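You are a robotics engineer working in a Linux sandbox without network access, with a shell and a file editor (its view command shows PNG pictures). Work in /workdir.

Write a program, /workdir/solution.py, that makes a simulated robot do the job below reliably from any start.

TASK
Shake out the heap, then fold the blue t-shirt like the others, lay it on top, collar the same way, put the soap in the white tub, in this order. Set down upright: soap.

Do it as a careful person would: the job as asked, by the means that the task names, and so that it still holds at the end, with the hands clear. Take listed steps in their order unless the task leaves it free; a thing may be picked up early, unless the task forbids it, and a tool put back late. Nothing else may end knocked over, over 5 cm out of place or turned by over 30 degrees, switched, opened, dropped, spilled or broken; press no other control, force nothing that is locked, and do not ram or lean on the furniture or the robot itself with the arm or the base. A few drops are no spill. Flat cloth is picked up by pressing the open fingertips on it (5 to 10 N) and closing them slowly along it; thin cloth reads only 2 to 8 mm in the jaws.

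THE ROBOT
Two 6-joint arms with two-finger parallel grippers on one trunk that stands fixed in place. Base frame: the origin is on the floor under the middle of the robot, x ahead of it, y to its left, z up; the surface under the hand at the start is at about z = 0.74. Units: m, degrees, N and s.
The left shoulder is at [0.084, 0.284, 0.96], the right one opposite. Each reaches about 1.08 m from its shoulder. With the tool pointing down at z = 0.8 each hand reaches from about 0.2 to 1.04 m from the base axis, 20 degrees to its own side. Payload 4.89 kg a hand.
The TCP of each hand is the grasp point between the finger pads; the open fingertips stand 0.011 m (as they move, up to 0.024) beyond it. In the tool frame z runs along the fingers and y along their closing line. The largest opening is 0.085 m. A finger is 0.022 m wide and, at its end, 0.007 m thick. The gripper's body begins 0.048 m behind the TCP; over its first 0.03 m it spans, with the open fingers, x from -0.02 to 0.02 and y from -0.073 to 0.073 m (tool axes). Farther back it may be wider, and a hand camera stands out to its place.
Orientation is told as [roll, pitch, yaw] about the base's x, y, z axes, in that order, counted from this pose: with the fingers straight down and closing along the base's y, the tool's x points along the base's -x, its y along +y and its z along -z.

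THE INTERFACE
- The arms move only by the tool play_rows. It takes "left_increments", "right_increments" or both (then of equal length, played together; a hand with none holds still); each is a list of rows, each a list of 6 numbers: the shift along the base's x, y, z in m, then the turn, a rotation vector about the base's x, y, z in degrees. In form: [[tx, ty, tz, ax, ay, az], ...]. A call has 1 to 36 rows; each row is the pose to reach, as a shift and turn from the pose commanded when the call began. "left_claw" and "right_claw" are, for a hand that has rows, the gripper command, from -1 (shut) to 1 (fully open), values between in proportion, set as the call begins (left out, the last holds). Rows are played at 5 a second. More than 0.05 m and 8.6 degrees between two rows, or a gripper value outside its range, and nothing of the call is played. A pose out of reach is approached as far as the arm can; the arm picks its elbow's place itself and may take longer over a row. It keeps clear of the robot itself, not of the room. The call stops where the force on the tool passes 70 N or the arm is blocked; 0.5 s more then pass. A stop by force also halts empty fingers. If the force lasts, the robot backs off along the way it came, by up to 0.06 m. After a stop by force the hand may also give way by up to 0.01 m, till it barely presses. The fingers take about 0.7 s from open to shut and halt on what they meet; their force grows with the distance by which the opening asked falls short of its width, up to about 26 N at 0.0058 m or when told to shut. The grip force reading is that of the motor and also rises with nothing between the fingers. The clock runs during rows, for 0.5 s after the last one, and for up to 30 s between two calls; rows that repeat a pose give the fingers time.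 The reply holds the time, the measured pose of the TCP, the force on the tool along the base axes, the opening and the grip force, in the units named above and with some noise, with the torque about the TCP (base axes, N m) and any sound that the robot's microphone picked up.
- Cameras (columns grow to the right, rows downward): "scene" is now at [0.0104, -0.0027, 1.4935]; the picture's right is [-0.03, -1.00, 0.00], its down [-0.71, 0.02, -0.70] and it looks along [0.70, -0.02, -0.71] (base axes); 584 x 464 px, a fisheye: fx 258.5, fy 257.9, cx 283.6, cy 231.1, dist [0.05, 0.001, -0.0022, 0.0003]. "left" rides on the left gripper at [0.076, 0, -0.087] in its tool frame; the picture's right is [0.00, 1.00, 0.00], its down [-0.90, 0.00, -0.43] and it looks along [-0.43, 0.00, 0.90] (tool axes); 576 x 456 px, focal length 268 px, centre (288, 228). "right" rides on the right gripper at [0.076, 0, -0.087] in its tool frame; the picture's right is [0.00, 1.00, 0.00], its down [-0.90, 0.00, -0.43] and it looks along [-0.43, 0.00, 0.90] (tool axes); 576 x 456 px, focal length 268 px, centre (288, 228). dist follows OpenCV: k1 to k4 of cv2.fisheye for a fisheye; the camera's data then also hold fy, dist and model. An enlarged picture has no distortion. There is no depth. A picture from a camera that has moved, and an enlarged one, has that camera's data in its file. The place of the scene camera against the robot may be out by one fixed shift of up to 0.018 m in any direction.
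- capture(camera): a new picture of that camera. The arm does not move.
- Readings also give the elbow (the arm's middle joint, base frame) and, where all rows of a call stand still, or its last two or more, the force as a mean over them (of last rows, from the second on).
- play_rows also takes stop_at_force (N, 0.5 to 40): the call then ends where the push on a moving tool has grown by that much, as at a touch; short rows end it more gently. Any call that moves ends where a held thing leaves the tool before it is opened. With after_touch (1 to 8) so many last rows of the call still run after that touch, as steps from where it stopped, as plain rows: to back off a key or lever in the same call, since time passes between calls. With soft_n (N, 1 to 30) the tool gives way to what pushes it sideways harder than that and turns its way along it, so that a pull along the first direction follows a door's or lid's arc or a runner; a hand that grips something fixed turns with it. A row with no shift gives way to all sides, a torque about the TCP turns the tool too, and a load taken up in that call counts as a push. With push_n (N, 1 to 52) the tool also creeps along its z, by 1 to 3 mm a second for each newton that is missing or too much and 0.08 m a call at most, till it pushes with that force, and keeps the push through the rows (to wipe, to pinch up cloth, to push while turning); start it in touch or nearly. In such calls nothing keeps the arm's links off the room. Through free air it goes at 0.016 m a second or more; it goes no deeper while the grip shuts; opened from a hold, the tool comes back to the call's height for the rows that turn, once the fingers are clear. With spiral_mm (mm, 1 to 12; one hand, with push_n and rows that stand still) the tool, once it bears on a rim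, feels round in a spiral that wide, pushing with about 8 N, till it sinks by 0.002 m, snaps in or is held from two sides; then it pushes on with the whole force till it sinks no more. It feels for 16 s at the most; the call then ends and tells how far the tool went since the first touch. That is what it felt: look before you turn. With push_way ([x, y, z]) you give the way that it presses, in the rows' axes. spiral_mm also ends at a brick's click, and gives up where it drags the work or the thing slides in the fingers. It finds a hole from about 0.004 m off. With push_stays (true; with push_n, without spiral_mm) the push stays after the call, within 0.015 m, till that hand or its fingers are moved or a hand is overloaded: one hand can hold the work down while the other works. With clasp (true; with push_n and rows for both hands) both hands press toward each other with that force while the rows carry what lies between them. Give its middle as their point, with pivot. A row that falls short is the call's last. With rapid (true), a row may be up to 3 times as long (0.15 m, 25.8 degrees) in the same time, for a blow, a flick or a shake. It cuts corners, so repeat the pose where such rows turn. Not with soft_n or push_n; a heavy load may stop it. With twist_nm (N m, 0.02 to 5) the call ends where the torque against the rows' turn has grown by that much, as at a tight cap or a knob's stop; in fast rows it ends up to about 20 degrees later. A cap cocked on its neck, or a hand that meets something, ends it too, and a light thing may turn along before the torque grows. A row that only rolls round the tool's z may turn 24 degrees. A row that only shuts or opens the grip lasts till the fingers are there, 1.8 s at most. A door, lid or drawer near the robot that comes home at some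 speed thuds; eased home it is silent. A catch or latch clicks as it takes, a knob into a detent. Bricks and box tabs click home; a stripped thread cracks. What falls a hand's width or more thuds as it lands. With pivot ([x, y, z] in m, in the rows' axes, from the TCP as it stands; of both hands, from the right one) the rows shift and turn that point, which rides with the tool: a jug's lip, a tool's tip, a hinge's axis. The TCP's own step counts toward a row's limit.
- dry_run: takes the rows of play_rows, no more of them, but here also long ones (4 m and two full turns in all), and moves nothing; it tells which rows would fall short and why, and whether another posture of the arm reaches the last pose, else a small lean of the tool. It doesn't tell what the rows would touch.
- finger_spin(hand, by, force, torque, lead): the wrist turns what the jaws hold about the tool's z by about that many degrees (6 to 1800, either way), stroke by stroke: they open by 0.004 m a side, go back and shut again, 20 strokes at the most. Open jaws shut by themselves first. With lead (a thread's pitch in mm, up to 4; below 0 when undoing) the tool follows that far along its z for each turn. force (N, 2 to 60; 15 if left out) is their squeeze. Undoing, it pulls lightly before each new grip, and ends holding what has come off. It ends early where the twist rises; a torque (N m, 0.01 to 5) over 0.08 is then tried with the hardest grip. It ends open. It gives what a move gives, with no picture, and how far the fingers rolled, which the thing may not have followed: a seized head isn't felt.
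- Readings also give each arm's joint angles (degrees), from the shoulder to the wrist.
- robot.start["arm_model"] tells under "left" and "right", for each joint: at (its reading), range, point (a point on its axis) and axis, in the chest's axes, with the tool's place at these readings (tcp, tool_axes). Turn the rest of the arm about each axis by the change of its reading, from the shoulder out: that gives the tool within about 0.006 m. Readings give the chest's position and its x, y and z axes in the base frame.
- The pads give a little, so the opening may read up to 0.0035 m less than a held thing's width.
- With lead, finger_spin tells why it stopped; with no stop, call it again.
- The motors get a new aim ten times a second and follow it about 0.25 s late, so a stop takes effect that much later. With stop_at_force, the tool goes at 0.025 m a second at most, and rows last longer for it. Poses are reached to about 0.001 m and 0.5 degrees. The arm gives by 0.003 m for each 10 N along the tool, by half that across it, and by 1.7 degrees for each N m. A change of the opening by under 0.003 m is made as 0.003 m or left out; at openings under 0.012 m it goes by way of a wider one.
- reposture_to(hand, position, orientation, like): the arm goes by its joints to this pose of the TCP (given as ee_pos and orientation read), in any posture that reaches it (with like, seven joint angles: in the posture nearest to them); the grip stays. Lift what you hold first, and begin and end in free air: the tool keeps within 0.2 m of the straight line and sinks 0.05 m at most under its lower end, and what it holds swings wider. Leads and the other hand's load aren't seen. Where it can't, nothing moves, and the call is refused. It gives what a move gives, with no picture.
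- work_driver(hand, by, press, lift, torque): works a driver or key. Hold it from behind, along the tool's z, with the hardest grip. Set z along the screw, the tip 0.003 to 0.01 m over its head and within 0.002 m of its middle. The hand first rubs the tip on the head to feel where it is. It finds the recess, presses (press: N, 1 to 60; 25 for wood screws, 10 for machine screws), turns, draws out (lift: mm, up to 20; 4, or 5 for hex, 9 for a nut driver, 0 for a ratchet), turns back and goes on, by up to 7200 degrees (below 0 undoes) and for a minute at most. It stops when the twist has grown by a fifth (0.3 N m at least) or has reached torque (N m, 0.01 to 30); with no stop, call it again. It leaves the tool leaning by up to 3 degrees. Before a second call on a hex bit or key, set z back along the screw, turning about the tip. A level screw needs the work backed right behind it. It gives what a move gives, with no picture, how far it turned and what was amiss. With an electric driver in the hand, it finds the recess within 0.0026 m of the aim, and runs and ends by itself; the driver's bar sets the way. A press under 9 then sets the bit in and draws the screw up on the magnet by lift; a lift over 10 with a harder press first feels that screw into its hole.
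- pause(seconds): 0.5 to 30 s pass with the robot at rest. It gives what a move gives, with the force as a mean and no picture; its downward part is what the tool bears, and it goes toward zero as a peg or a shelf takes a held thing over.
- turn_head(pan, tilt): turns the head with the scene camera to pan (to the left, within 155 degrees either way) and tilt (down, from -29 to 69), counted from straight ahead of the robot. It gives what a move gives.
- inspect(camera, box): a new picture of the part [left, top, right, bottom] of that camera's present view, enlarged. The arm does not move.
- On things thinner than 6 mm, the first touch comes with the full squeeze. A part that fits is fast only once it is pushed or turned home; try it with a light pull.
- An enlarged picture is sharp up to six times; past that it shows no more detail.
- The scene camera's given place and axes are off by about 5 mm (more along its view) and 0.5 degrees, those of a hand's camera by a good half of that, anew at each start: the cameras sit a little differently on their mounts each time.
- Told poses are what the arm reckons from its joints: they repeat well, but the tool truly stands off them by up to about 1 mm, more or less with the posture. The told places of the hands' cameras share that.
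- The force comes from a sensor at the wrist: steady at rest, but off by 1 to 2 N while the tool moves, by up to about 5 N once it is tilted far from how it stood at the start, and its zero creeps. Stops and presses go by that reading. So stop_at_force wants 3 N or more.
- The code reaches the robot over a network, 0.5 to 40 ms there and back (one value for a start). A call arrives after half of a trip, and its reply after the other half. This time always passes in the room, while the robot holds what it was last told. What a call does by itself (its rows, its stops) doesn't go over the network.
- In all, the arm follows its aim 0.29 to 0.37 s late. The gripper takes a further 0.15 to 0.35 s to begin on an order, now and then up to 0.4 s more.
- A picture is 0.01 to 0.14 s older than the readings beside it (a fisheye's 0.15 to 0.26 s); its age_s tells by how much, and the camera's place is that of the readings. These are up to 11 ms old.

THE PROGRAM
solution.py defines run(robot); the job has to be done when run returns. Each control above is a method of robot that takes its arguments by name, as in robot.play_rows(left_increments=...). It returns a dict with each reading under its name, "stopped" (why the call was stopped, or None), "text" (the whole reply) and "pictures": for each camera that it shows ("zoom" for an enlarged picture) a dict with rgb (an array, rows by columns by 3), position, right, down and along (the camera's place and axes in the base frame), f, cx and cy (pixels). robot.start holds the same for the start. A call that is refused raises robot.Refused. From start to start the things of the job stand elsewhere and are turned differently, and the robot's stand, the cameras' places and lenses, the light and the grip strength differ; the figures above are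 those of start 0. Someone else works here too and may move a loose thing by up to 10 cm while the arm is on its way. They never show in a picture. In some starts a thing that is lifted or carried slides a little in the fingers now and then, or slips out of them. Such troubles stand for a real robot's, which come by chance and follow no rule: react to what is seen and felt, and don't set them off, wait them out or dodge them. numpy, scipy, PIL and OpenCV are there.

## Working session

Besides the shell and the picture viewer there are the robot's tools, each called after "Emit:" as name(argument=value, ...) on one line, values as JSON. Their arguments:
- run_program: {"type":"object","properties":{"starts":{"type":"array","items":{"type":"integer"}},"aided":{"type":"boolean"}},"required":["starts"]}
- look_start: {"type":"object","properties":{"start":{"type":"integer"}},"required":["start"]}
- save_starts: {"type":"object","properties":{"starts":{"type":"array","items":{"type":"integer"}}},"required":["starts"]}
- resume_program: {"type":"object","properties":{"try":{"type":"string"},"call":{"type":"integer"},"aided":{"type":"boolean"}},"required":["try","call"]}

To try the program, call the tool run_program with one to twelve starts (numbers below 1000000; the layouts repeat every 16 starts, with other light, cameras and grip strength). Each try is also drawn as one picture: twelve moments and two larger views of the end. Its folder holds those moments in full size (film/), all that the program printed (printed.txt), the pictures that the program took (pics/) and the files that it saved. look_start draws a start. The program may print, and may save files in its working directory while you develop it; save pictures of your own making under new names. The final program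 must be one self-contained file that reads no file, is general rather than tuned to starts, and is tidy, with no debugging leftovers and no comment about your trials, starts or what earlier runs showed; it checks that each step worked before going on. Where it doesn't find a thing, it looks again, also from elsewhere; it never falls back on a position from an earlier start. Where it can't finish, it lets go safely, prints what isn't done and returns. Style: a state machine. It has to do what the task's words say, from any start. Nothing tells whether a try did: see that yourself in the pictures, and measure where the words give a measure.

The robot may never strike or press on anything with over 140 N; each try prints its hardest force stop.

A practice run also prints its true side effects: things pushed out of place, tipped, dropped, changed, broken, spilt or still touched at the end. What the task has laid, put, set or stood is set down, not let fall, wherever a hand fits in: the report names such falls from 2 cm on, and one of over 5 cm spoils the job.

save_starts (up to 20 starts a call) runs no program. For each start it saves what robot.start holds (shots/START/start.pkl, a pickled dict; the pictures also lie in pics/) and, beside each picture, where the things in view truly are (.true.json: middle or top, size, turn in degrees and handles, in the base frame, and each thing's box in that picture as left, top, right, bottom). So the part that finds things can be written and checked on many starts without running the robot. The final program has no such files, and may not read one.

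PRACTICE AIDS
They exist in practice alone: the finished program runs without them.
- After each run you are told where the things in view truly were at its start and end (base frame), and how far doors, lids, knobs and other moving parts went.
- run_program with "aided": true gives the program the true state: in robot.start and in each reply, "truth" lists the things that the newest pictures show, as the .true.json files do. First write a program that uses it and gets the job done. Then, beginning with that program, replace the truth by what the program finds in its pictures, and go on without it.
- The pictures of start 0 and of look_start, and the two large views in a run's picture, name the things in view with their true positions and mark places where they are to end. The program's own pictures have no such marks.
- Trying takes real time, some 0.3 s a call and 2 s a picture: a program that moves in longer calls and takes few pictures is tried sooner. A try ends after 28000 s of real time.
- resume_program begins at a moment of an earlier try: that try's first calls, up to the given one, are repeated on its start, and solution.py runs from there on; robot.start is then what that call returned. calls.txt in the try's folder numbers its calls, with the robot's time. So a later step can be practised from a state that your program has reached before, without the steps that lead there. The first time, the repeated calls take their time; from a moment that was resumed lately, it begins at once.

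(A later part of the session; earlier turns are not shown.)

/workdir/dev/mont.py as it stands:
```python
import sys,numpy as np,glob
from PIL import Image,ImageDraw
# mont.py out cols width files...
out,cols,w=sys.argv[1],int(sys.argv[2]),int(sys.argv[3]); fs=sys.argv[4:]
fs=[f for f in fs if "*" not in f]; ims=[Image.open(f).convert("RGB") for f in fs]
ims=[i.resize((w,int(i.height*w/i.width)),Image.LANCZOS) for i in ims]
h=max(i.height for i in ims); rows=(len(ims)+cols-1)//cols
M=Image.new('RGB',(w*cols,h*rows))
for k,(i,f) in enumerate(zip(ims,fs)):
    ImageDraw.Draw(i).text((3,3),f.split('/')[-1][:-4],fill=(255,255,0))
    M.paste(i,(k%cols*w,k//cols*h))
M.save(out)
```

```bash
cd /workdir; cat dev/parts/70_fold.py dev/parts/80_soap.py dev/parts/90_run.py; ls dev/parts; cat dev/build.py dev/tail.py dev/x7.py
```

```text
    # ------------------------------------------------------------ folding

    @property
    def strip_width(self):
        """A little less than the pile's width, for the folds ease out when the shirt is moved."""
        return self.pile.size[1] - 0.01

    def follow_strip(self):
        """Sees the shirt anew and sets the frame on its middle line. Returns whether it is still in place."""
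        shirt = self.shirt = self.look()
        necks = [collar.frame.origin for collar in shirt.collars(shoulder=0.01)] if shirt else []
        neck = next((neck for neck in necks if length(neck - self.frame.origin) < 0.04), None)
        if neck is None:
            return False
        frame, half = Frame(neck, self.frame.up), self.strip_width / 2
        edges = np.array(frame.span(shirt.outline, 0.4))
        aside = np.mean(edges - np.sign(edges) * np.where(np.abs(edges) > half + 0.035, HEM_WIDTH / 2, half))
        self.frame = Frame(neck, unit(frame.place(0.4, aside) - neck))
        return True

    def check_strip(self):
        """Finds what still lies outside the strip that the shirt is to be folded to."""
        folds = self.in_a_row("fold_side", "fold_half")
        if folds and not self.follow_strip() or folds > 5:
            return self.draw if self.shirt else self.retrieve
        outline, half = self.shirt.outline, self.strip_width / 2
        up, left = self.frame.measure(outline)
        for hand, edge in zip(HANDS, np.abs(self.frame.span(outline, 0.3))[::-1]):
            out = SIDE[hand] * left
            corner = np.where(up > 0.36, out + 0.5 * up, -1).argmax()
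            sleeve = np.where(up < 0.3, out - 0.5 * np.maximum(0, up - 0.16), -1).argmax()
            ends = ((hand, corner, half + 0.035), (OTHER[hand], sleeve, min(half + 0.035, edge + 0.02)))
            self.plan = hand, {h: outline[k] for h, k, limit in ends if out[k] > limit}
            if self.plan[1]:
                return self.fold_side
        sides = np.abs([self.frame.span(outline, height) for height in (0.06, 0.15, 0.25, 0.35, 0.43)])
        if sides.min() < half - 0.03 or abs(np.median(sides.sum(1)) - 2 * half) > 0.025 * self.slack() \
                or up.max() < SHIRT_LENGTH - 0.03:
            print("The sides are not folded evenly.")
            return self.draw
        return self.fold_half

    def fold_side(self):
        """Folds one side in over the back: its own hand takes the hem corner, the other hand the sleeve."""
        (hand, ends), frame = self.plan, self.frame
        side, other = SIDE[hand], OTHER[hand]
        combs = {hand: -0.8 * side * frame.left, other: -0.4 * side * frame.left}

        def grip(h, depth):
            if h == hand:
                return Grip(ends[h] - 0.02 * frame.up - 0.008 * side * frame.left, frame.left, 0, slew=45)
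            return Grip(ends[h] + depth * self.shirt.inward(ends[h], 0.08), frame.up, OUTWARD_YAW[h], slew=45)

        def way(h, p, hem_lean):
            in_bend, least, height, end, lean = (0.022, 0.03, 0.03, 0.018, hem_lean) if h == hand else (0.052, 0.07, 0.07, 0.024, 40)
            up, left = frame.measure(p[:2])
            goal = min(self.strip_width + in_bend - side * left, side * left - least)
            path = arc(p, frame.place(up, side * goal), height, end, lean)
            return [*path, shifted(path[-1], 0.05 * combs[h], 0.06)]

        for depth, hem_lean in product((0.016, 0.028, 0.045, 0.065), (35, 15)):
            plan = self.plan_pinch({h: grip(h, depth) for h in ends}, opening=0.032, onward=partial(way, hem_lean=hem_lean))
            if plan:
                break
        held = self.pinch(plan, 0.032)
        self.body.move({h: way(h, p, hem_lean)[:-1] for h, p in held.items()}, 0.15)
        self.check_hold(held)
        self.comb({h: combs[h] for h in held})

    def see_hem(self, place):
        """The middle of the strip's far end as the head sees it near that place; or None."""
        body, half = self.body, (0.075, 0.17)
        view = View(body.enlarge("scene", body.capture("scene"), place, half), place, half, 0.012)
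        for outline in view.blobs(view.blue, 0.004)[:1]:
            frame = Frame(place, self.frame.up)
            end = np.median([frame.reach(outline, out)[1] for out in (-0.05, -0.025, 0, 0.025, 0.05)])
            right, left = frame.span(outline, end - 0.025)
            if abs(left - right - self.strip_width) < 0.045:
                return frame.place(end, (right + left) / 2)
        return None

    def fold_half(self):
        """Draws the strip nearer by its shoulders and lays them over onto the hem, where that has come to lie."""
        body, outline, frame = self.body, self.shirt.outline, self.frame
        end = np.median([frame.reach(outline, out)[1] for out in (-0.05, -0.025, 0, 0.025, 0.05)])
        hem = frame.place(end, np.mean(frame.span(outline, end - 0.04)))
        body.call("turn_head", pan=0, tilt=45)
        before = self.see_hem(hem)
        grips = {}
        for h, edge in zip(HANDS, frame.span(outline, 0.05)[::-1]):
            out = SIDE[h] * np.clip(abs(edge) - 0.022, 0.068, 0.082)
            grips[h] = Grip(frame.place(frame.reach(outline, out)[0] + 0.02, out), frame.up, OUTWARD_YAW[h], scoop=4, slew=15)
        held = self.pinch(self.plan_pinch(grips, opening=0.044), 0.044, thickness=0.012)
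        drawn = -frame.up * min(frame.origin[0] - self.edge + 0.19, *(p[0] - body.arms[h].nearest(p[1]) for h, p in held.items()))
        self.carry([{h: shifted(p, share * drawn, 0.018) for h, p in held.items()} for share in (0.02, 1)], 0.15)
        after = self.see_hem(hem + drawn)
        hem = hem + (drawn - 0.01 * frame.up if before is None or after is None else after - before)
        aside = np.mean(frame.span(outline, 0.06)) / 2
        goals = {h: hem - frame.measure(p[:2])[0] * frame.up + (frame.measure(p[:2])[1] - aside) * frame.left
                 for h, p in held.items()}
        body.move({h: arc(body.pose(h), goal, 0.16, 0.022, 40) for h, goal in goals.items()}, 0.2)
        self.check_hold(HANDS)
        self.comb({h: frame.up for h in HANDS})

    def slack(self):
        """Each folding that had to be done again makes the checks a little less strict."""
        return float(np.clip(0.92 + 0.08 * self.history.count("fold_half"), 1, 1.3))

    def check_packet(self):
        self.shirt = self.look()
        if self.shirt is None:
            return self.examine
        self.packet = self.shirt.packet(angle_of(self.frame.up), 0.012)
        if self.packet.box.size[0] > 0.4:
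            return self.check_strip
        flaws = self.packet.flaws(self.pile, 1.15 * self.slack())
        if flaws or self.in_a_row("stack") > 2:
            print("The fold is not neat: " + ", ".join(flaws))
            return self.retrieve
        self.steps_done = 2
        self.pile = self.look_at_pile(PILE.foot).find_pile() or self.pile
        return self.stack

    # ------------------------------------------------------------ stacking

    def stack(self):
        """Lifts the folded shirt by its two sides, near the collar, and draws it onto the pile."""
        box, frame, pile, right_arm = self.packet.box, self.packet.frame, self.pile, self.body.arms["right"]
        ahead, hang = box.size[0] / 2 - 0.04, box.size[0] - 0.04
        sides = dict(zip(HANDS, frame.span(self.packet.outline, ahead)[::-1]))
        grips = {h: Grip(frame.place(ahead, sides[h] - SIDE[h] * 0.02), -SIDE[h] * frame.left, 90 - 90 * SIDE[h], scoop=10, slew=0)
                 for h in HANDS}
        held = self.pinch(self.plan_pinch(grips, opening=0.06), 0.06, force=9, thickness=0.02)

        def stop(centre, yaw, back, height):
            """The hands as they hold the shirt lying at that place, drawn back and raised."""
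            axes = Frame(centre, heading(yaw))
            return {h: pose(axes.place(ahead - back, sides[h] - SIDE[h] * 0.024), height, p[3] + yaw - box.yaw,
                            -SIDE[h] * 25 * axes.left) for h, p in held.items()}

        goal, nearer = pile.centre, 0.005 * unit(right_arm.base[:2] - pile.centre)
        while right_arm.slack(right_arm.fit(stop(goal, pile.yaw, 0, pile.top + 0.015)["right"])) < 0.004:
            goal = goal + nearer
        lift = [(0.02, 0.06), (0.09, hang - 0.04), (0.14, hang + 0.08)]
        lay = [(hang + 0.03, hang + 0.035), (hang + 0.02, hang - 0.02), (0.09, 0.09), (0.03, 0.035), (0.0, 0.015)]
        self.carry([stop(box.centre, box.yaw, *step) for step in lift], 0.15)
        self.carry([stop(goal, pile.yaw, back, pile.top + height) for back, height in lay], [0.2] + [0.15] * 4)
        if length(goal - pile.centre) > 0.008:
            self.comb({"right": -pile.axes[1]}, 0.04)
            self.carry([{"left": stop(pile.centre, pile.yaw, 0, pile.top + 0.015)["left"]}], 0.08)
            self.comb({"left": pile.axes[1]}, 0.04)
        else:
            self.comb({h: SIDE[h] * pile.axes[1] for h in HANDS}, 0.04)

    def check_stack(self):
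        view = self.look_at_pile(self.pile.top + 0.006)
        shirt = self.shirt = view.find_shirt()
        if shirt is None or length(shirt.middle() - self.pile.centre) > 0.15:
            return self.check_packet
        self.packet = shirt.packet(self.pile.yaw, view.height)
        flaws = self.packet.flaws(self.pile, self.slack())
        askew = np.abs((self.packet.box.corners() - self.pile.corners()) @ self.pile.axes.T).max() > 0.019 * self.slack()
        if not askew and (view.red & (length(view.xy - self.pile.centre) < 0.19)).sum() * view.grain ** 2 > 0.006:
            flaws.append("the pile has moved")
        if flaws or askew and self.in_a_row("align") >= 3:
            print("The shirt does not lie neatly on the pile: " + ", ".join(flaws))
            return self.retrieve
        if askew:
            return self.align
        self.steps_done = 3
        return self.check_soap

    def align(self):
        """Pulls the shirt into place on the pile by the edge that has to lead."""
        box = self.packet.box
        shifts = self.pile.corners() - box.corners()
        edges = [((box.corners()[k] + box.corners()[k - 1]) / 2, (shifts[k] + shifts[k - 1]) / 2) for k in range(4)]
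        place, shift = max(edges, key=lambda edge: unit(edge[0] - box.centre) @ edge[1])
        inward = unit(box.centre - place)
        grip = Grip(place + 0.018 * inward, inward, -45, scoop=7, slew=0, floor=self.pile.top + 0.005)
        held = self.pinch(self.plan_pinch({"left": grip}, opening=0.055), 0.055, force=9, thickness=0.015)["left"]
        self.carry([{"left": shifted(held, share * shift, 0.012)} for share in (0, 1)], 0.06)
        self.comb({"left": -inward}, 0.04, 0.02)

    # ------------------------------------------------------------ the soap

    def see_soap(self, place):
        """The soap as a hand's camera sees it from above and aside of that place; or None."""
        hand = "left" if place[1] > self.lane - 0.02 else "right"
        for shift in ((-0.06, 0.0), (0.0, SIDE[hand] * 0.04)):
            self.travel({hand: self.overlook(hand, place + shift, 0.28), OTHER[hand]: self.away(OTHER[hand])})
            soap = View(self.body.capture(hand), place, (0.17, 0.17), grain=0.001).find_soap(self.edge)
            if soap:
                return soap
        return None

    def find_soap(self):
        soap = self.see_soap(self.soap.centre)
        if soap:
            return soap
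        for outline in [o for view in self.look_around() for o in view.soap_outlines(self.edge)][:3]:
            soap = self.see_soap(outline.mean(0))
            if soap:
                return soap
        raise Trouble("the soap is not in view")

    def find_tub(self):
        self.travel({"left": self.away("left"), "right": self.parked("right")})
        tub = View(self.body.capture("right"), self.tub.centre, (0.32, 0.32), grain=0.003).find_tub()
        tub = tub or next(filter(None, (view.find_tub() for view in self.look_around())), None)
        if tub is None:
            raise Trouble("the white tub is not in view")
        return tub

    def check_soap(self):
        self.tub = self.find_tub()
        self.soap = self.find_soap()
        self.choose_lane()
        if self.tub.distance(np.c_[self.soap.corners(), np.zeros(4) - 1]).max() < -0.015:
            self.steps_done = 4
            return None
        return self.move_soap

    def move_soap(self):
        """Carries the soap into the tub, or as far as the middle of the table for the other hand to take it on."""
        body, soap = self.body, self.soap
        grip = Grip(soap.centre, soap.axes[1], 0, slew=0, floor=0.026)
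        options = [(cost + 5 * (h == "left"), h, p) for h in HANDS for cost, p in self.pinch_poses(h, grip, 0.07, self.obstacles()[:-2])]
        if not options:
            raise Trouble("the soap cannot be reached")
        _, hand, p = min(options, key=lambda option: option[0])
        self.travel({hand: backed(p, 0.1), OTHER[hand]: self.away(OTHER[hand])}, 0.07)
        seen = View(body.capture(hand), soap.centre, (0.1, 0.1), grain=0.001).find_soap(self.edge)
        if seen is None or length(seen.centre - soap.centre) > 0.012 or abs(wrap(seen.yaw - soap.yaw, 180)) > 12:
            raise Trouble("the soap is no longer where it was")
        body.move({hand: [backed(p, 0.055)]}, 0.2)
        if body.move({hand: [p]}, 0.08, stop_at_force=4):
            body.move({hand: [backed(p, 0.1)]}, 0.12)
            raise Trouble("a finger came down on something")
        body.stay([hand], 1, 0.0)
        try:
            if abs(body.opening(hand) - SOAP.size[1]) > 0.006:
                raise Trouble("the hand does not hold the soap")
            self.carry_soap(hand, body.pose(hand))
        finally:
            self.soap = replace(soap, centre=body.pose(hand)[:2])
            self.set_down(hand)

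    def soap_goal(self, hand, held, *places):
        """The hand's pose, turned least, with the soap upright at the first of these places that it reaches; or None."""
        for place, turn in product(places, sorted(range(-180, 181, 15), key=abs)):
            p = pose(place, held[2], held[3] + turn, length(held[4:]) * heading(angle_of(held[4:]) + turn))
            if abs(p[3] - MIDDLE_YAW[hand]) < 150 and self.body.arms[hand].slack(p) > 0.015:
                return p
        return None

    def carry_soap(self, hand, held):
        """Takes the soap over the tub's rim and down inside; where that cannot be done, to the middle of the table."""
        low, over, tub = 0.018, TUB.top + 0.025, self.tub
        gate = self.soap_goal(hand, held, *(self.spot(depth) for depth in np.arange(held[0] - self.edge, 0, -0.03)))
        relay = self.soap_goal(hand, held, *(self.spot(depth) for depth in (0.25, 0.2, 0.15)))
        if gate is None or relay is None:
            raise Trouble("the soap cannot be carried upright")
        goal = self.soap_goal(hand, held, *(tub.centre + shift * unit(gate[:2] - tub.centre) for shift in (0, 0.03)))
        self.carry([{hand: shifted(p, 0, low)} for p in (held, gate)], [0.08, 0.15])
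        if goal is not None:
            self.carry([{hand: shifted(p, 0, over)} for p in (gate, gate, goal)], 0.15)
            if not self.body.move({hand: [shifted(goal, 0, low)]}, 0.1, stop_at_force=4):
                return
            self.carry([{hand: shifted(p, 0, over)} for p in (goal, goal, relay)], 0.15)
        self.carry([{hand: shifted(relay, 0, low)}], 0.15)

    def set_down(self, hand):
        """Lowers what the hand holds till it stands, lets go and rises."""
        body = self.body
        if body.opening(hand) > 0.016:
            body.move({hand: [raised(body.pose(hand), 0.004)]}, 0.02, stop_at_force=4)
        body.stay([hand], 1, min(body.opening(hand) + 0.025, WIDE))
        body.move({hand: [backed(body.pose(hand), 0.1)]}, 0.12)
def run(robot):
    Job(robot).run()
10_geometry.py
20_body.py
30_sight.py
40_shirt.py
50_work.py
60_job.py
70_fold.py
80_soap.py
90_run.py
import sys,glob
# build.py [final] : parts -> dev/sol.py ; solution.py = sol (+ dev tail unless final)
src=''.join(open(f).read() for f in sorted(glob.glob('/workdir/dev/parts/[1-9]*.py'))).rstrip()+'\n'
open('/workdir/dev/sol.py','w').write(src)
if 'final' in sys.argv: open('/workdir/solution.py','w').write(src)
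else:
    tail=open('/workdir/dev/tail.py').read()
    for a in sys.argv[1:]: tail+='\n'+open(f'/workdir/dev/{a}.py').read()
    open('/workdir/solution.py','w').write(src+'\n\n'+tail)
# ---- development only
import sys, os, re, time, pickle, traceback
from PIL import Image
DEV = dict(n=0, k=0, truth={}, pic=None, t0=time.time())
def truth(name='blue t-shirt'): return DEV['truth'].get(name)
def startno(): return int(re.search(r'start(\d+)', os.getcwd()).group(1))
_call = Body.call
def call(s, name, **k):
    r = _call(s, name, **k); DEV['n'] += 1
    for t in r.get('truth') or []: DEV['truth'][t['name']] = t
    for p in (r.get('pictures') or {}).values(): DEV['pic'] = p
    extra = [l for l in r['text'].split('\n') if not l.startswith(('left_', 'right_', 'chest', 'head', 'time_s', 'left joints', 'right joints', 'stops so'))]
    if name in ('play_rows', 'pause'):
        f = lambda h: '%s(%.3f %.3f %.3f|%.0f %.0f %.0f) F%.0f,%.0f,%.0f o%.1f' % (h[0], *s.pose(h), *s.now[h + '_wrist_force'], s.opening(h) * 1000)
        print('  #%d t%.0f' % (DEV['n'], s.now['time_s']), *[f(h) for h in HANDS if h + '_increments' in k], *extra)
    return r
Body.call = call
_rows = Body.rows
def rows(s, paths, speed):
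    r = _rows(s, paths, speed); g = min(s.gap(dict(zip(paths, x))) for x in r[::2])
    if g < 0.03: print('  gap %.3f' % g)
    return r
Body.rows = rows
def keep(job, tag, view=None, pic=None):
    DEV['k'] += 1; name = 'v%02d_%s' % (DEV['k'], tag)
    Image.fromarray(view.rgb if view else pic['rgb']).save(name + '.png')
    t = truth(); print('PIC', name, 'call', DEV['n'], t and (t['own_corners'], t['neck'], t['lies_open'], t['top_z']))
    if view: pickle.dump(dict(cam=DEV['pic'], E=job.edge, yc=job.lane, truth=t, state={k: (vars(v) if isinstance(v, Box) else v) for k, v in vars(job).items() if k in ('edge', 'lane', 'pile', 'tub', 'soap', 'history')} | ({'frame': (job.frame.origin, job.frame.up)} if job.frame else {})), open(name + '.pkl', 'wb'))
def side_view(job, tag, centre, half=0.25):
    keep(job, tag, pic=job.body.enlarge('scene', job.body.capture('scene'), np.array(centre), (half, half)))
_look = Bench.look
def look(s, *a, **k):
    sh = _look(s, *a, **k)
    if sh is None: print('  no shirt'); return sh
    keep(s, s.history[-1] if s.history else 'heap', sh.view)
    hem = sh.hem(); print('  lane %.3f' % s.lane, 'hem', hem and (hem.corners.round(2).tolist(), bool(hem.is_open)), 'collar', [c.frame.origin.round(2).tolist() for c in sh.collars(0.08)[:1]], 'print', sh.shows_print, 'tub', s.tub.centre.round(3), 'soap', s.soap.centre.round(3), 'open %.2f' % (area_of(sh.outline) / SHIRT_AREA))
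    if s.frame is not None and DEV.get('state') == 'check_strip': print('SPAN', ' '.join('%.2f:(%.3f %.3f)' % (u, *s.frame.span(sh.outline, u)) for u in (0.05, 0.12, 0.2, 0.3, 0.4, 0.46)), 'len %.3f' % s.frame.reach(sh.outline, 0)[1])
    return sh
Bench.look = look
_lp = Bench.look_at_pile
def look_at_pile(s, height):
    v = _lp(s, height)
    if DEV['state'] == 'check_stack': keep(s, 'pile', v); side_view(s, 'pileside', s.pile.centre, 0.17)
    else: b = v.find_pile(); print('  pile', s.pile.centre.round(3), b and (b.centre.round(3), np.round(b.size, 3), round(b.yaw, 1)))
    return v
_sh = Job.see_hem
def see_hem(s, place):
    r = _sh(s, place); print('  see_hem', place.round(3), r is not None and (r - place).round(3)); return r
Job.see_hem = see_hem
Bench.look_at_pile = look_at_pile
_flaws = Packet.flaws
def flaws(s, model, slack):
    size = np.array(s.box.size[:2]); sun = s.sun is not None and np.array(s.frame.measure(s.sun))
    print('PACKET size', size.round(3), 'model', np.round(model.size[:2], 3), 'out %.3f fill %.3f' % (s.sticks_out, area_of(s.outline) / size.prod()), 'sun', sun is not False and np.round([size[0] / 2 - sun[0], sun[1]], 3),
          'offset', ((s.box.centre - model.centre) @ model.axes.T).round(3), 'turn %.1f' % (s.box.yaw - model.yaw))
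    return _flaws(s, model, slack)
Packet.flaws = flaws
def logged(f):
    def g(s): DEV['state'] = f.__name__; print('STATE', f.__name__, s.move if f.__name__ == 'spread' else '', 't%.0f real %.0f call %d' % (s.body.now['time_s'], time.time() - DEV['t0'], DEV['n'])); return f(s)
    g.__name__ = f.__name__; return g
for _n in ('survey examine draw retrieve spread smooth check_strip fold_side fold_half check_packet stack check_stack align check_soap move_soap right_soap').split():
    if hasattr(Job, _n): setattr(Job, _n, logged(getattr(Job, _n)))
_comb = Bench.comb
def comb(s, ways, *a, **k):
    if DEV.get('state') in DEV.get('watch', ()):
        side_view(s, 'held_' + DEV['state'], np.mean([s.body.pose(h)[:2] for h in ways], 0) - [0.05, 0], 0.22)
    return _comb(s, ways, *a, **k)
Bench.comb = comb
def restore(robot, path):
    if 'left_ee_pos' not in robot.start: robot.start.update(robot.pause(seconds=0.5))
    if 'arm_model' not in robot.start: robot.start['arm_model'] = pickle.load(open('/workdir/shots/0/start.pkl', 'rb'))['arm_model']
    job = Job(robot)
    for k, v in pickle.load(open(path, 'rb'))['state'].items(): setattr(job, k, Box(**v) if isinstance(v, dict) else Frame(*v) if k == 'frame' else v)
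    return job
def go(job, state):
    job.survey = lambda: state
    job.run()
def main(robot): Job(robot).run()
def run(robot):
    sys.stdout = open('log.txt', 'w', buffering=1)
    try: main(robot)
    except Exception: traceback.print_exc(file=sys.stdout)
    print('END real %.0f' % (time.time() - DEV['t0']))
def main(robot):
    job = Job(robot); job.MOST_ACTIONS = 26; job.MOST_TROUBLES = 8; job.run()
```

```bash
cd /workdir; nproc; ls runs/036_start210 | head -40; grep -H PACKET runs/036_start*/log.txt | sed 's/runs.036_start//;s/.log.txt//'; python3 dev/mont.py dev/v/a.png 5 380 runs/036_start*/v*_pile.png; ls runs/036_start*/v*_pile.png
```

```text
2
calls.txt
film
film.png
log.txt
pics
printed.txt
solution.py
v01_heap.pkl
v01_heap.png
v02_draw.pkl
v02_draw.png
v03_draw.pkl
v03_draw.png
v04_open.pkl
v04_open.png
v05_shoulders.pkl
v05_shoulders.png
v06_hem.pkl
v06_hem.png
v07_smooth.pkl
v07_smooth.png
v08_fold_side.pkl
v08_fold_side.png
v09_fold_side.pkl
v09_fold_side.png
v10_fold_half.pkl
v10_fold_half.png
v11_pile.pkl
v11_pile.png
v12_pileside.png
210:PACKET size [0.234 0.207] model [0.236 0.213] out 0.006 fill 0.983 sun [0.147 0.007] offset [-0.036 -0.366] turn -10.5
210:PACKET size [0.243 0.216] model [0.236 0.212] out 0.008 fill 0.981 sun [0.146 0.005] offset [-0.002 -0.001] turn -0.1
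211:PACKET size [0.22  0.208] model [0.234 0.211] out 0.010 fill 0.994 sun [0.132 0.002] offset [-0.025 -0.392] turn -4.6
211:PACKET size [0.224 0.218] model [0.234 0.21 ] out 0.015 fill 0.984 sun [ 0.136 -0.002] offset [-0.004 -0.007] turn 2.4
211:PACKET size [0.227 0.203] model [0.234 0.21 ] out 0.005 fill 0.988 sun [ 0.139 -0.001] offset [-0.017 -0.445] turn 4.3
211:PACKET size [0.233 0.209] model [0.234 0.211] out 0.007 fill 0.975 sun [ 0.14  -0.001] offset [ 0.001 -0.006] turn 1.5
212:PACKET size [0.232 0.207] model [0.235 0.212] out 0.003 fill 0.987 sun [0.146 0.004] offset [-0.062 -0.415] turn -8.2
212:PACKET size [0.241 0.22 ] model [0.234 0.211] out 0.008 fill 0.984 sun [0.149 0.005] offset [-0.002 -0.004] turn -0.0
213:PACKET size [0.232 0.214] model [0.236 0.212] out 0.003 fill 0.981 sun [0.149 0.001] offset [-0.063 -0.392] turn -19.0
213:PACKET size [0.24  0.221] model [0.236 0.212] out 0.010 fill 0.987 sun [0.149 0.003] offset [-0.004 -0.001] turn 0.4
216:PACKET size [0.223 0.207] model [0.234 0.211] out 0.007 fill 0.989 sun [0.14  0.004] offset [ 0.123 -0.362] turn 10.3
216:PACKET size [0.234 0.211] model [0.233 0.21 ] out 0.008 fill 0.991 sun [0.145 0.002] offset [-0.001 -0.005] turn -0.1
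218:PACKET size [0.233 0.212] model [0.238 0.214] out 0.009 fill 0.990 sun [0.154 0.009] offset [ 0.014 -0.428] turn 0.2
218:PACKET size [0.254 0.223] model [0.237 0.213] out 0.026 fill 1.017 sun [0.152 0.007] offset [-0.007 -0.012] turn 10.4
218:PACKET size [0.234 0.214] model [0.237 0.213] out 0.010 fill 0.998 sun [0.155 0.007] offset [ 0.022 -0.446] turn -6.3
218:PACKET size [0.262 0.226] model [0.237 0.213] out 0.005 fill 0.962 sun [0.175 0.007] offset [0.006 0.002] turn 1.4
219:PACKET size [0.232 0.218] model [0.235 0.212] out 0.007 fill 0.981 sun [0.152 0.014] offset [ 0.149 -0.401] turn -0.5
219:PACKET size [0.241 0.225] model [0.234 0.211] out 0.002 fill 0.980 sun [0.15  0.011] offset [-0.001  0.003] turn -0.8
220:PACKET size [0.227 0.214] model [0.235 0.212] out 0.007 fill 0.984 sun [0.141 0.009] offset [-0.065 -0.462] turn -0.9
220:PACKET size [0.235 0.209] model [0.234 0.211] out 0.010 fill 0.980 sun [0.144 0.005] offset [-0.002 -0.004] turn 3.5
221:PACKET size [0.23 0.21] model [0.234 0.211] out 0.005 fill 0.983 sun [ 0.161 -0.005] offset [ 0.004 -0.388] turn -1.9
221:PACKET size [0.232 0.219] model [0.234 0.21 ] out 0.004 fill 0.983 sun [ 0.153 -0.007] offset [-0.003 -0.003] turn -0.3
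222:PACKET size [0.229 0.21 ] model [0.231 0.208] out 0.006 fill 0.987 sun [0.154 0.01 ] offset [ 0.022 -0.417] turn 8.1
222:PACKET size [0.233 0.218] model [0.23  0.208] out 0.006 fill 0.985 sun [0.151 0.011] offset [-0.002 -0.001] turn -0.4
223:PACKET size [0.226 0.215] model [0.236 0.213] out 0.011 fill 0.984 sun [ 0.145 -0.005] offset [ 0.039 -0.421] turn -2.9
223:PACKET size [0.235 0.223] model [0.236 0.213] out 0.007 fill 0.984 sun [ 0.145 -0.009] offset [-0.002  0.004] turn -1.7
runs/036_start210/v11_pile.png
runs/036_start211/v10_pile.png
runs/036_start211/v21_pile.png
runs/036_start212/v16_pile.png
runs/036_start213/v11_pile.png
runs/036_start216/v12_pile.png
runs/036_start218/v10_pile.png
runs/036_start218/v21_pile.png
runs/036_start219/v14_pile.png
runs/036_start220/v13_pile.png
runs/036_start221/v12_pile.png
runs/036_start222/v12_pile.png
runs/036_start223/v12_pile.png
```

View /workdir/dev/v/a.png

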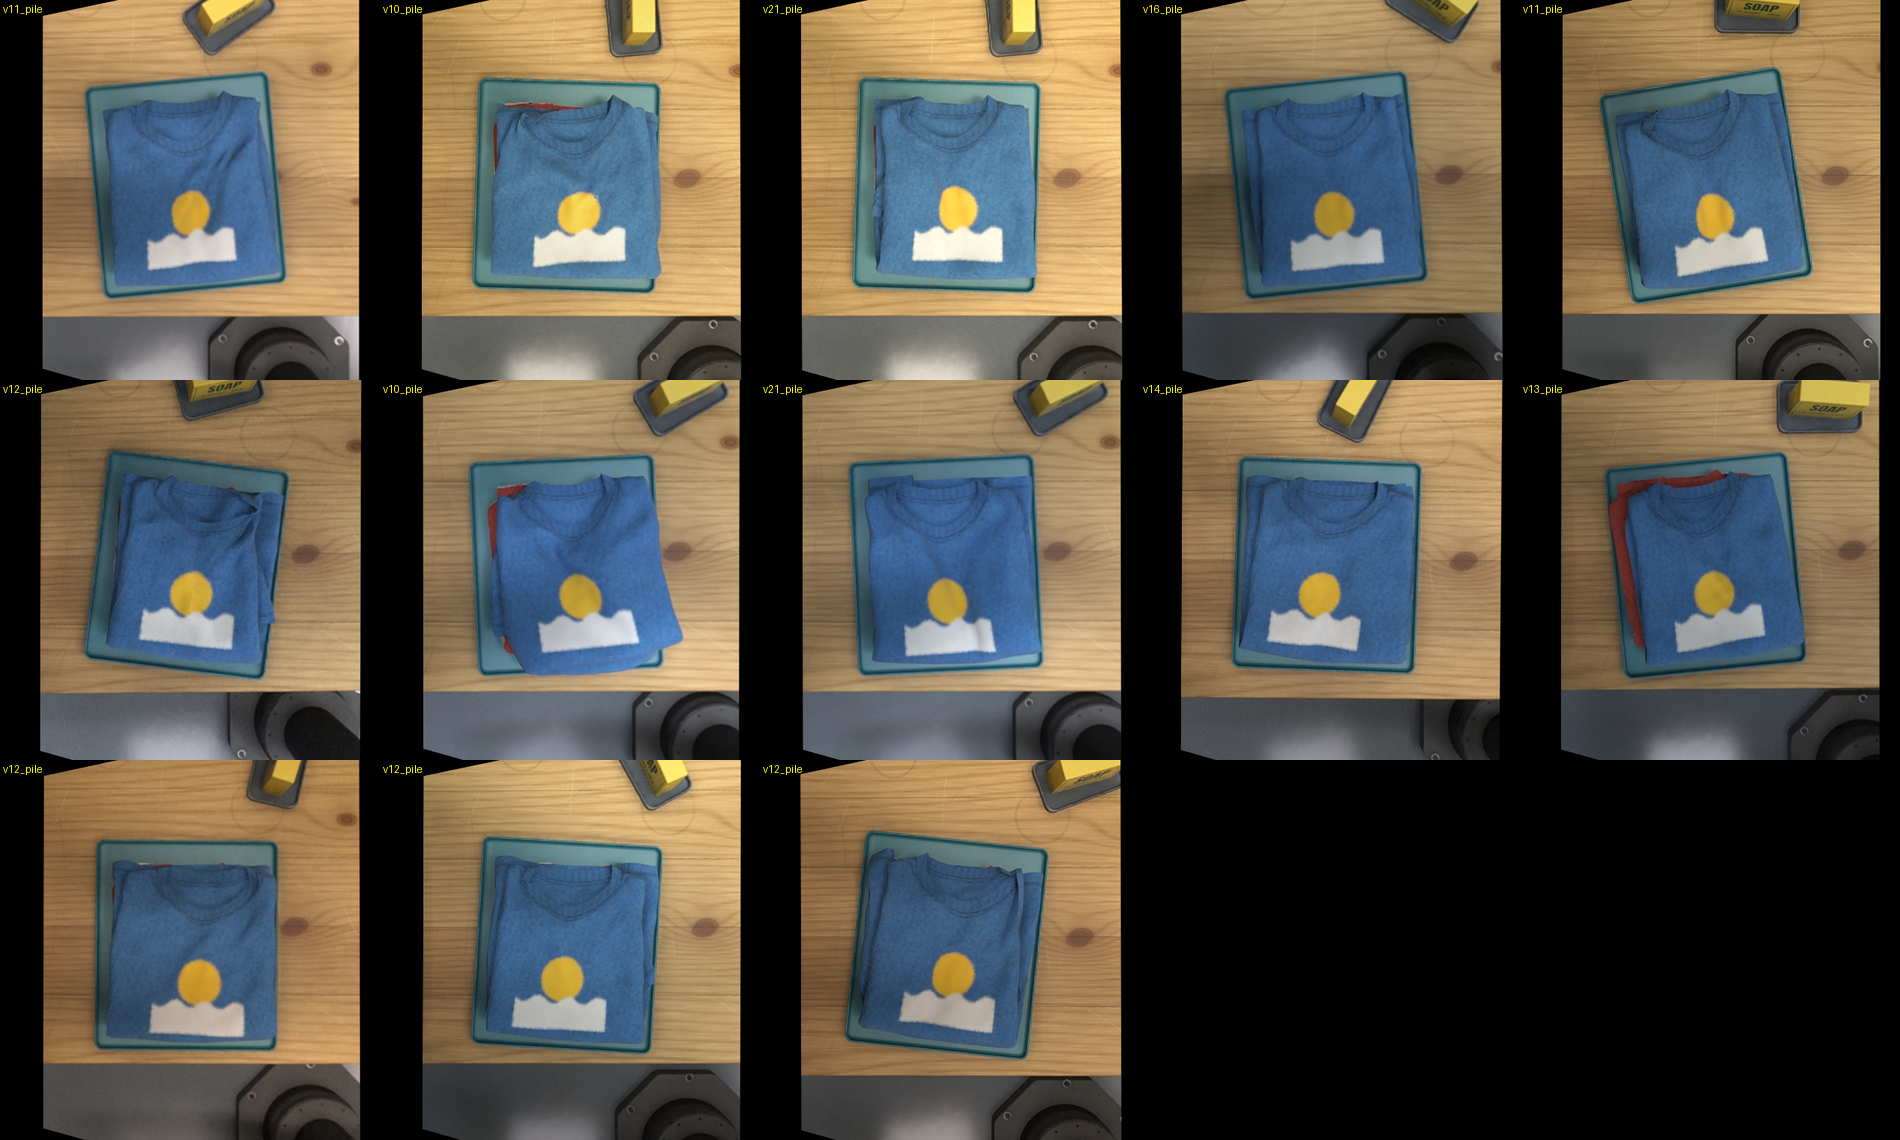

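```bash
cd /workdir; python3 dev/mont.py dev/v/b.png 4 480 runs/036_start*/v*_pileside.png; cat runs/036_start220/printed.txt | head -60
```

```text
(no output)
```

View /workdir/dev/v/b.png

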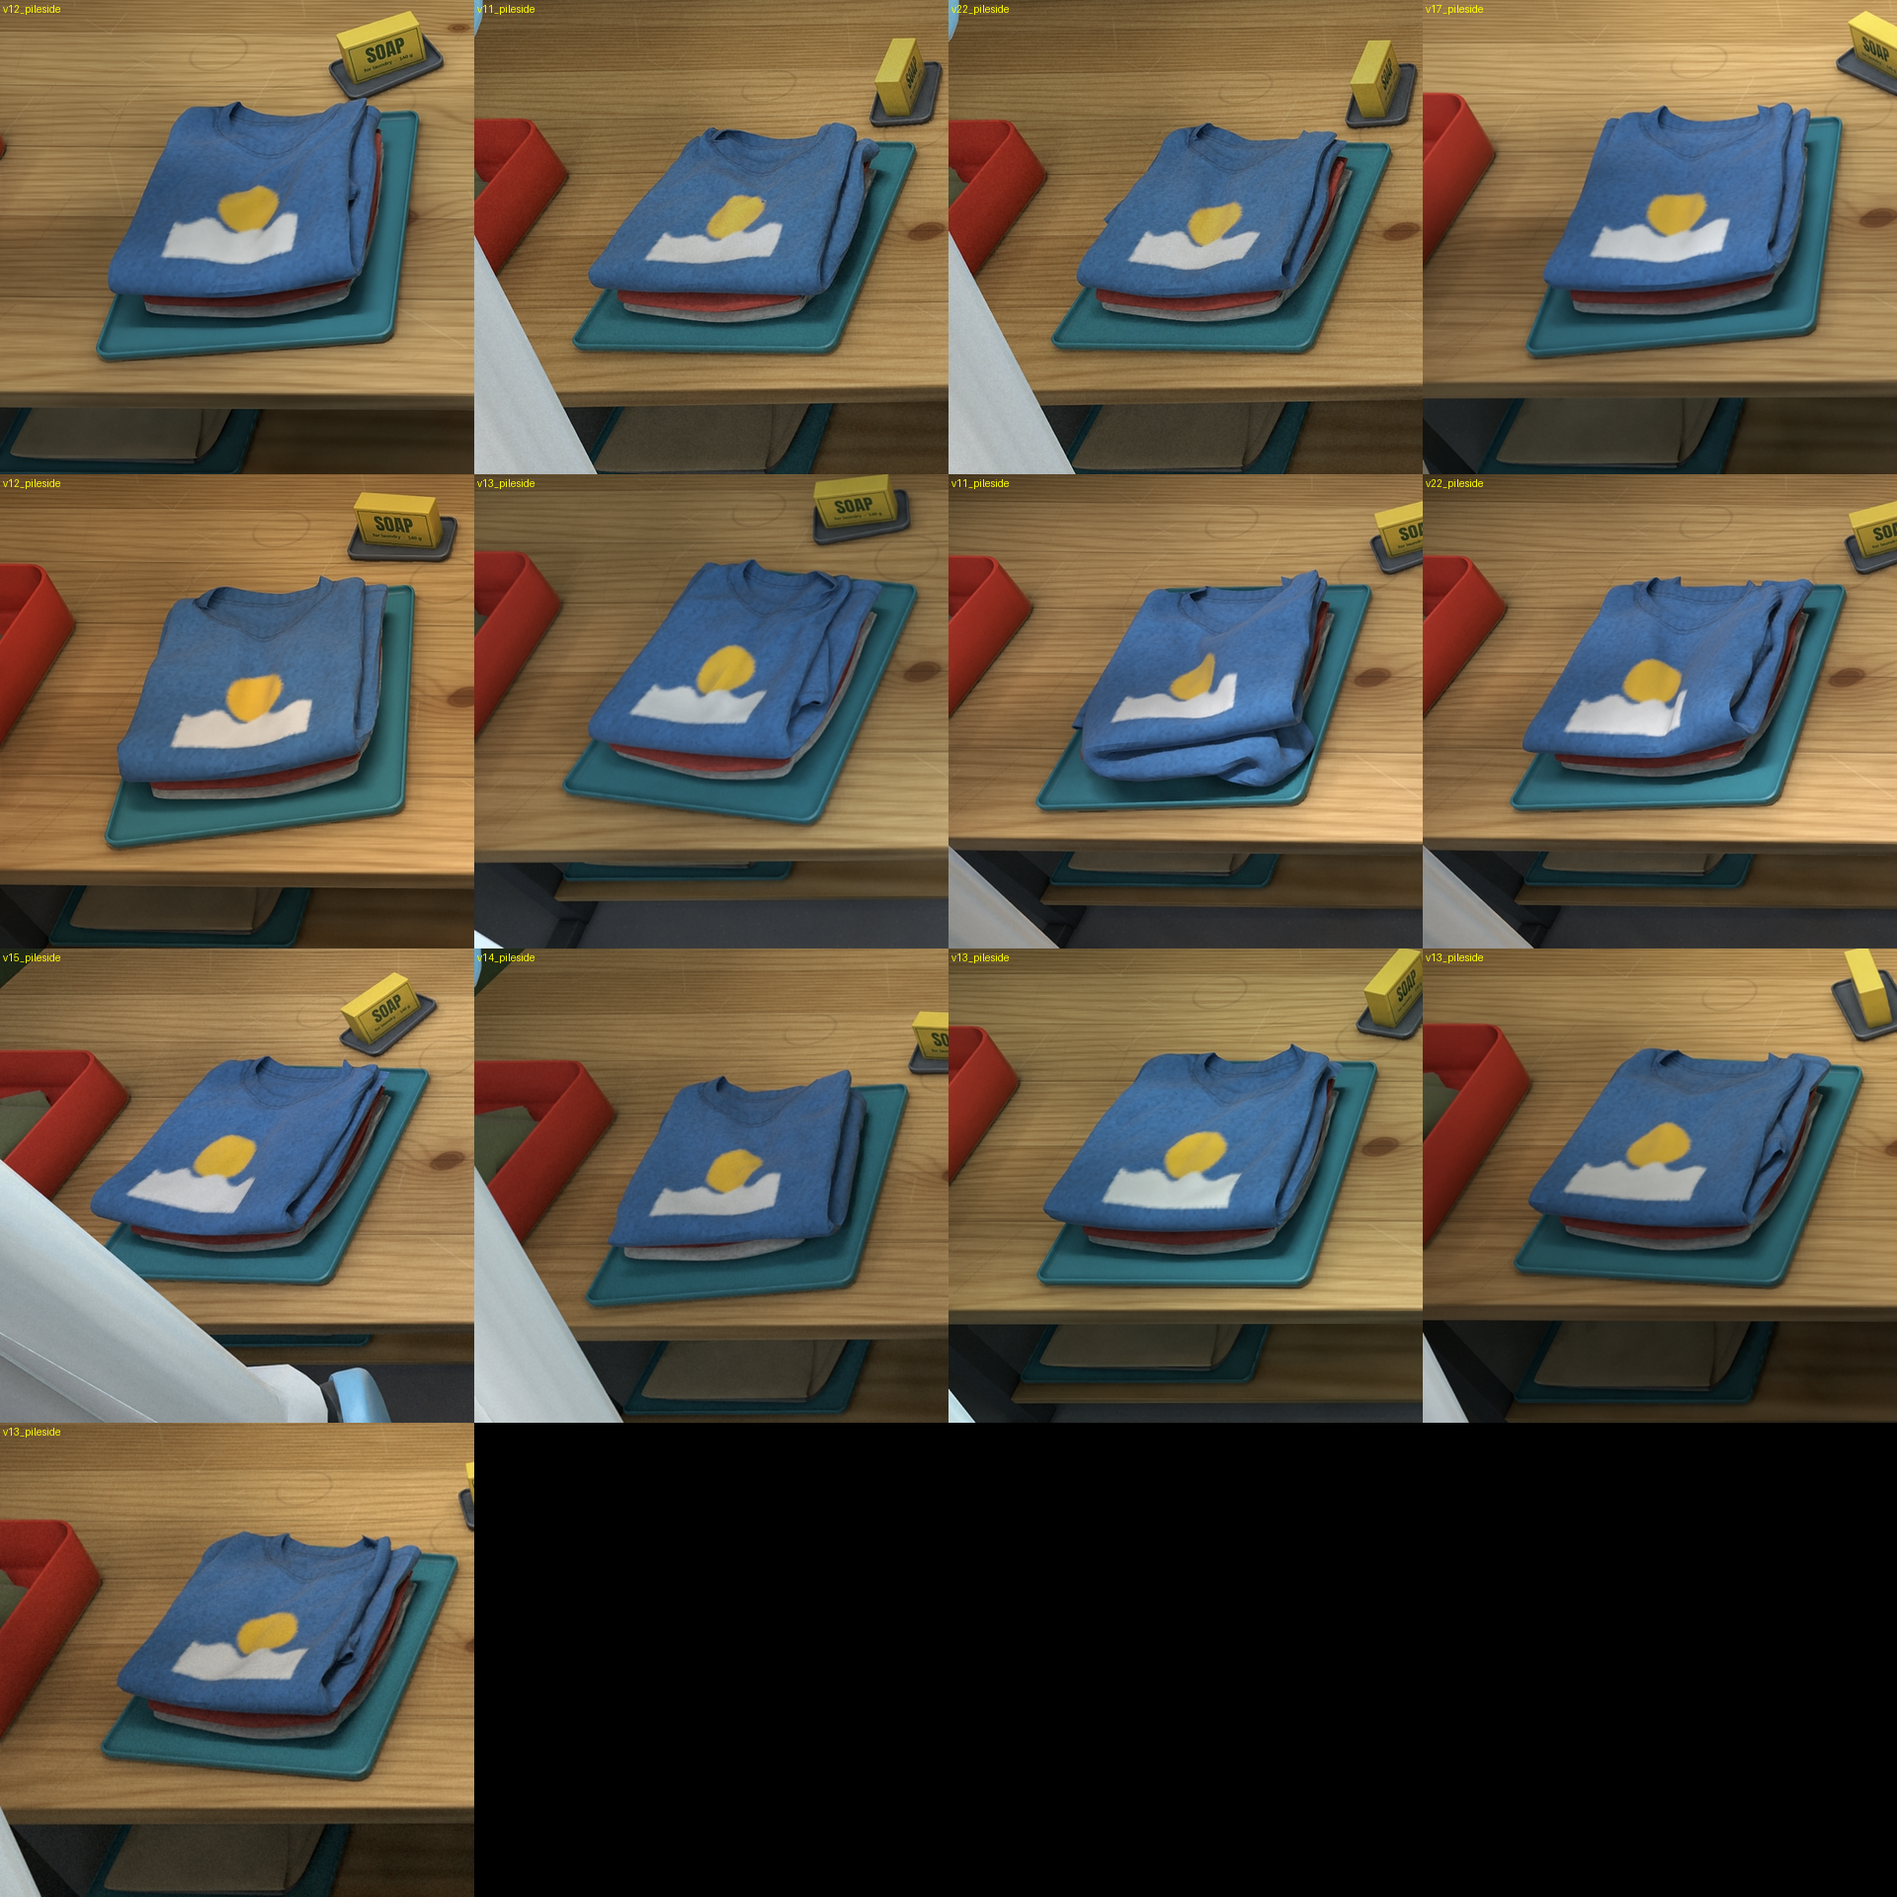

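```bash
cd /workdir; python3 dev/mont.py dev/v/a.png 6 320 runs/036_start214/v1[0-9]_*.png runs/036_start214/v2[0-9]_*.png runs/036_start212/v0[6-9]*.png runs/036_start212/v1[0-2]*.png; grep -E "^  lane|^PIC" runs/036_start214/log.txt | cut -c1-220 | sed -n 19,60p
```

```text
PIC v10_side call 120 None
  lane 0.135 hem None collar [[0.63, -0.11]] print True tub [ 0.574 -0.245] soap [0.811 0.348] open 0.83
PIC v11_shoulders call 133 None
  lane 0.135 hem ([[0.44, 0.31], [0.43, -0.04]], True) collar [[0.91, 0.12]] print True tub [ 0.573 -0.245] soap [0.811 0.348] open 0.83
PIC v12_hem call 146 None
  lane 0.135 hem None collar [[0.43, 0.12]] print False tub [ 0.573 -0.245] soap [0.811 0.348] open 0.82
PIC v13_shoulders call 159 None
  lane 0.135 hem ([[0.5, 0.29], [0.49, -0.05]], True) collar [] print True tub [ 0.573 -0.245] soap [0.811 0.348] open 0.75
PIC v14_hem call 172 None
  lane 0.135 hem None collar [[0.42, 0.13]] print False tub [ 0.573 -0.245] soap [0.811 0.348] open 0.83
PIC v15_shoulders call 185 None
  lane 0.135 hem ([[0.51, 0.31], [0.49, -0.02]], True) collar [] print True tub [ 0.573 -0.245] soap [0.811 0.348] open 0.76
PIC v16_hem call 198 None
  lane 0.135 hem None collar [[0.42, 0.1]] print False tub [ 0.573 -0.245] soap [0.81  0.348] open 0.82
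PIC v17_shoulders call 211 None
  lane 0.135 hem ([[0.49, 0.3], [0.48, -0.03]], True) collar [] print True tub [ 0.573 -0.245] soap [0.81  0.348] open 0.78
PIC v18_hem call 224 None
  lane 0.135 hem None collar [[0.42, 0.11]] print False tub [ 0.573 -0.245] soap [0.81  0.348] open 0.85
PIC v19_shoulders call 237 None
  lane 0.135 hem ([[0.49, 0.31], [0.48, -0.02]], True) collar [] print True tub [ 0.573 -0.245] soap [0.81  0.348] open 0.77
PIC v20_hem call 250 None
  lane 0.135 hem None collar [[0.43, 0.12]] print False tub [ 0.572 -0.245] soap [0.81  0.348] open 0.83
PIC v21_draw call 261 None
  lane 0.135 hem None collar [] print False tub [ 0.573 -0.245] soap [0.81  0.348] open 0.37
PIC v22_open call 274 None
  lane 0.135 hem ([[0.54, -0.05], [0.88, -0.1]], False) collar [] print False tub [ 0.573 -0.245] soap [0.81  0.349] open 0.51
PIC v23_open call 287 None
  lane 0.135 hem ([[0.89, -0.05], [0.9, 0.24]], True) collar [[0.45, 0.1]] print False tub [ 0.573 -0.245] soap [0.81  0.349] open 0.77
PIC v24_shoulders call 300 None
  lane 0.135 hem ([[0.5, 0.31], [0.48, -0.03]], True) collar [] print True tub [ 0.573 -0.246] soap [0.81  0.349] open 0.73
PIC v25_hem call 313 None
  lane 0.135 hem ([[0.87, -0.05], [0.87, 0.25]], True) collar [[0.42, 0.12]] print False tub [ 0.573 -0.245] soap [0.811 0.348] open 0.83
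PIC v26_smooth call 319 None
  lane 0.135 hem ([[0.9, -0.05], [0.92, 0.26]], True) collar [[0.43, 0.12]] print False tub [ 0.573 -0.245] soap [0.81  0.348] open 0.88
```

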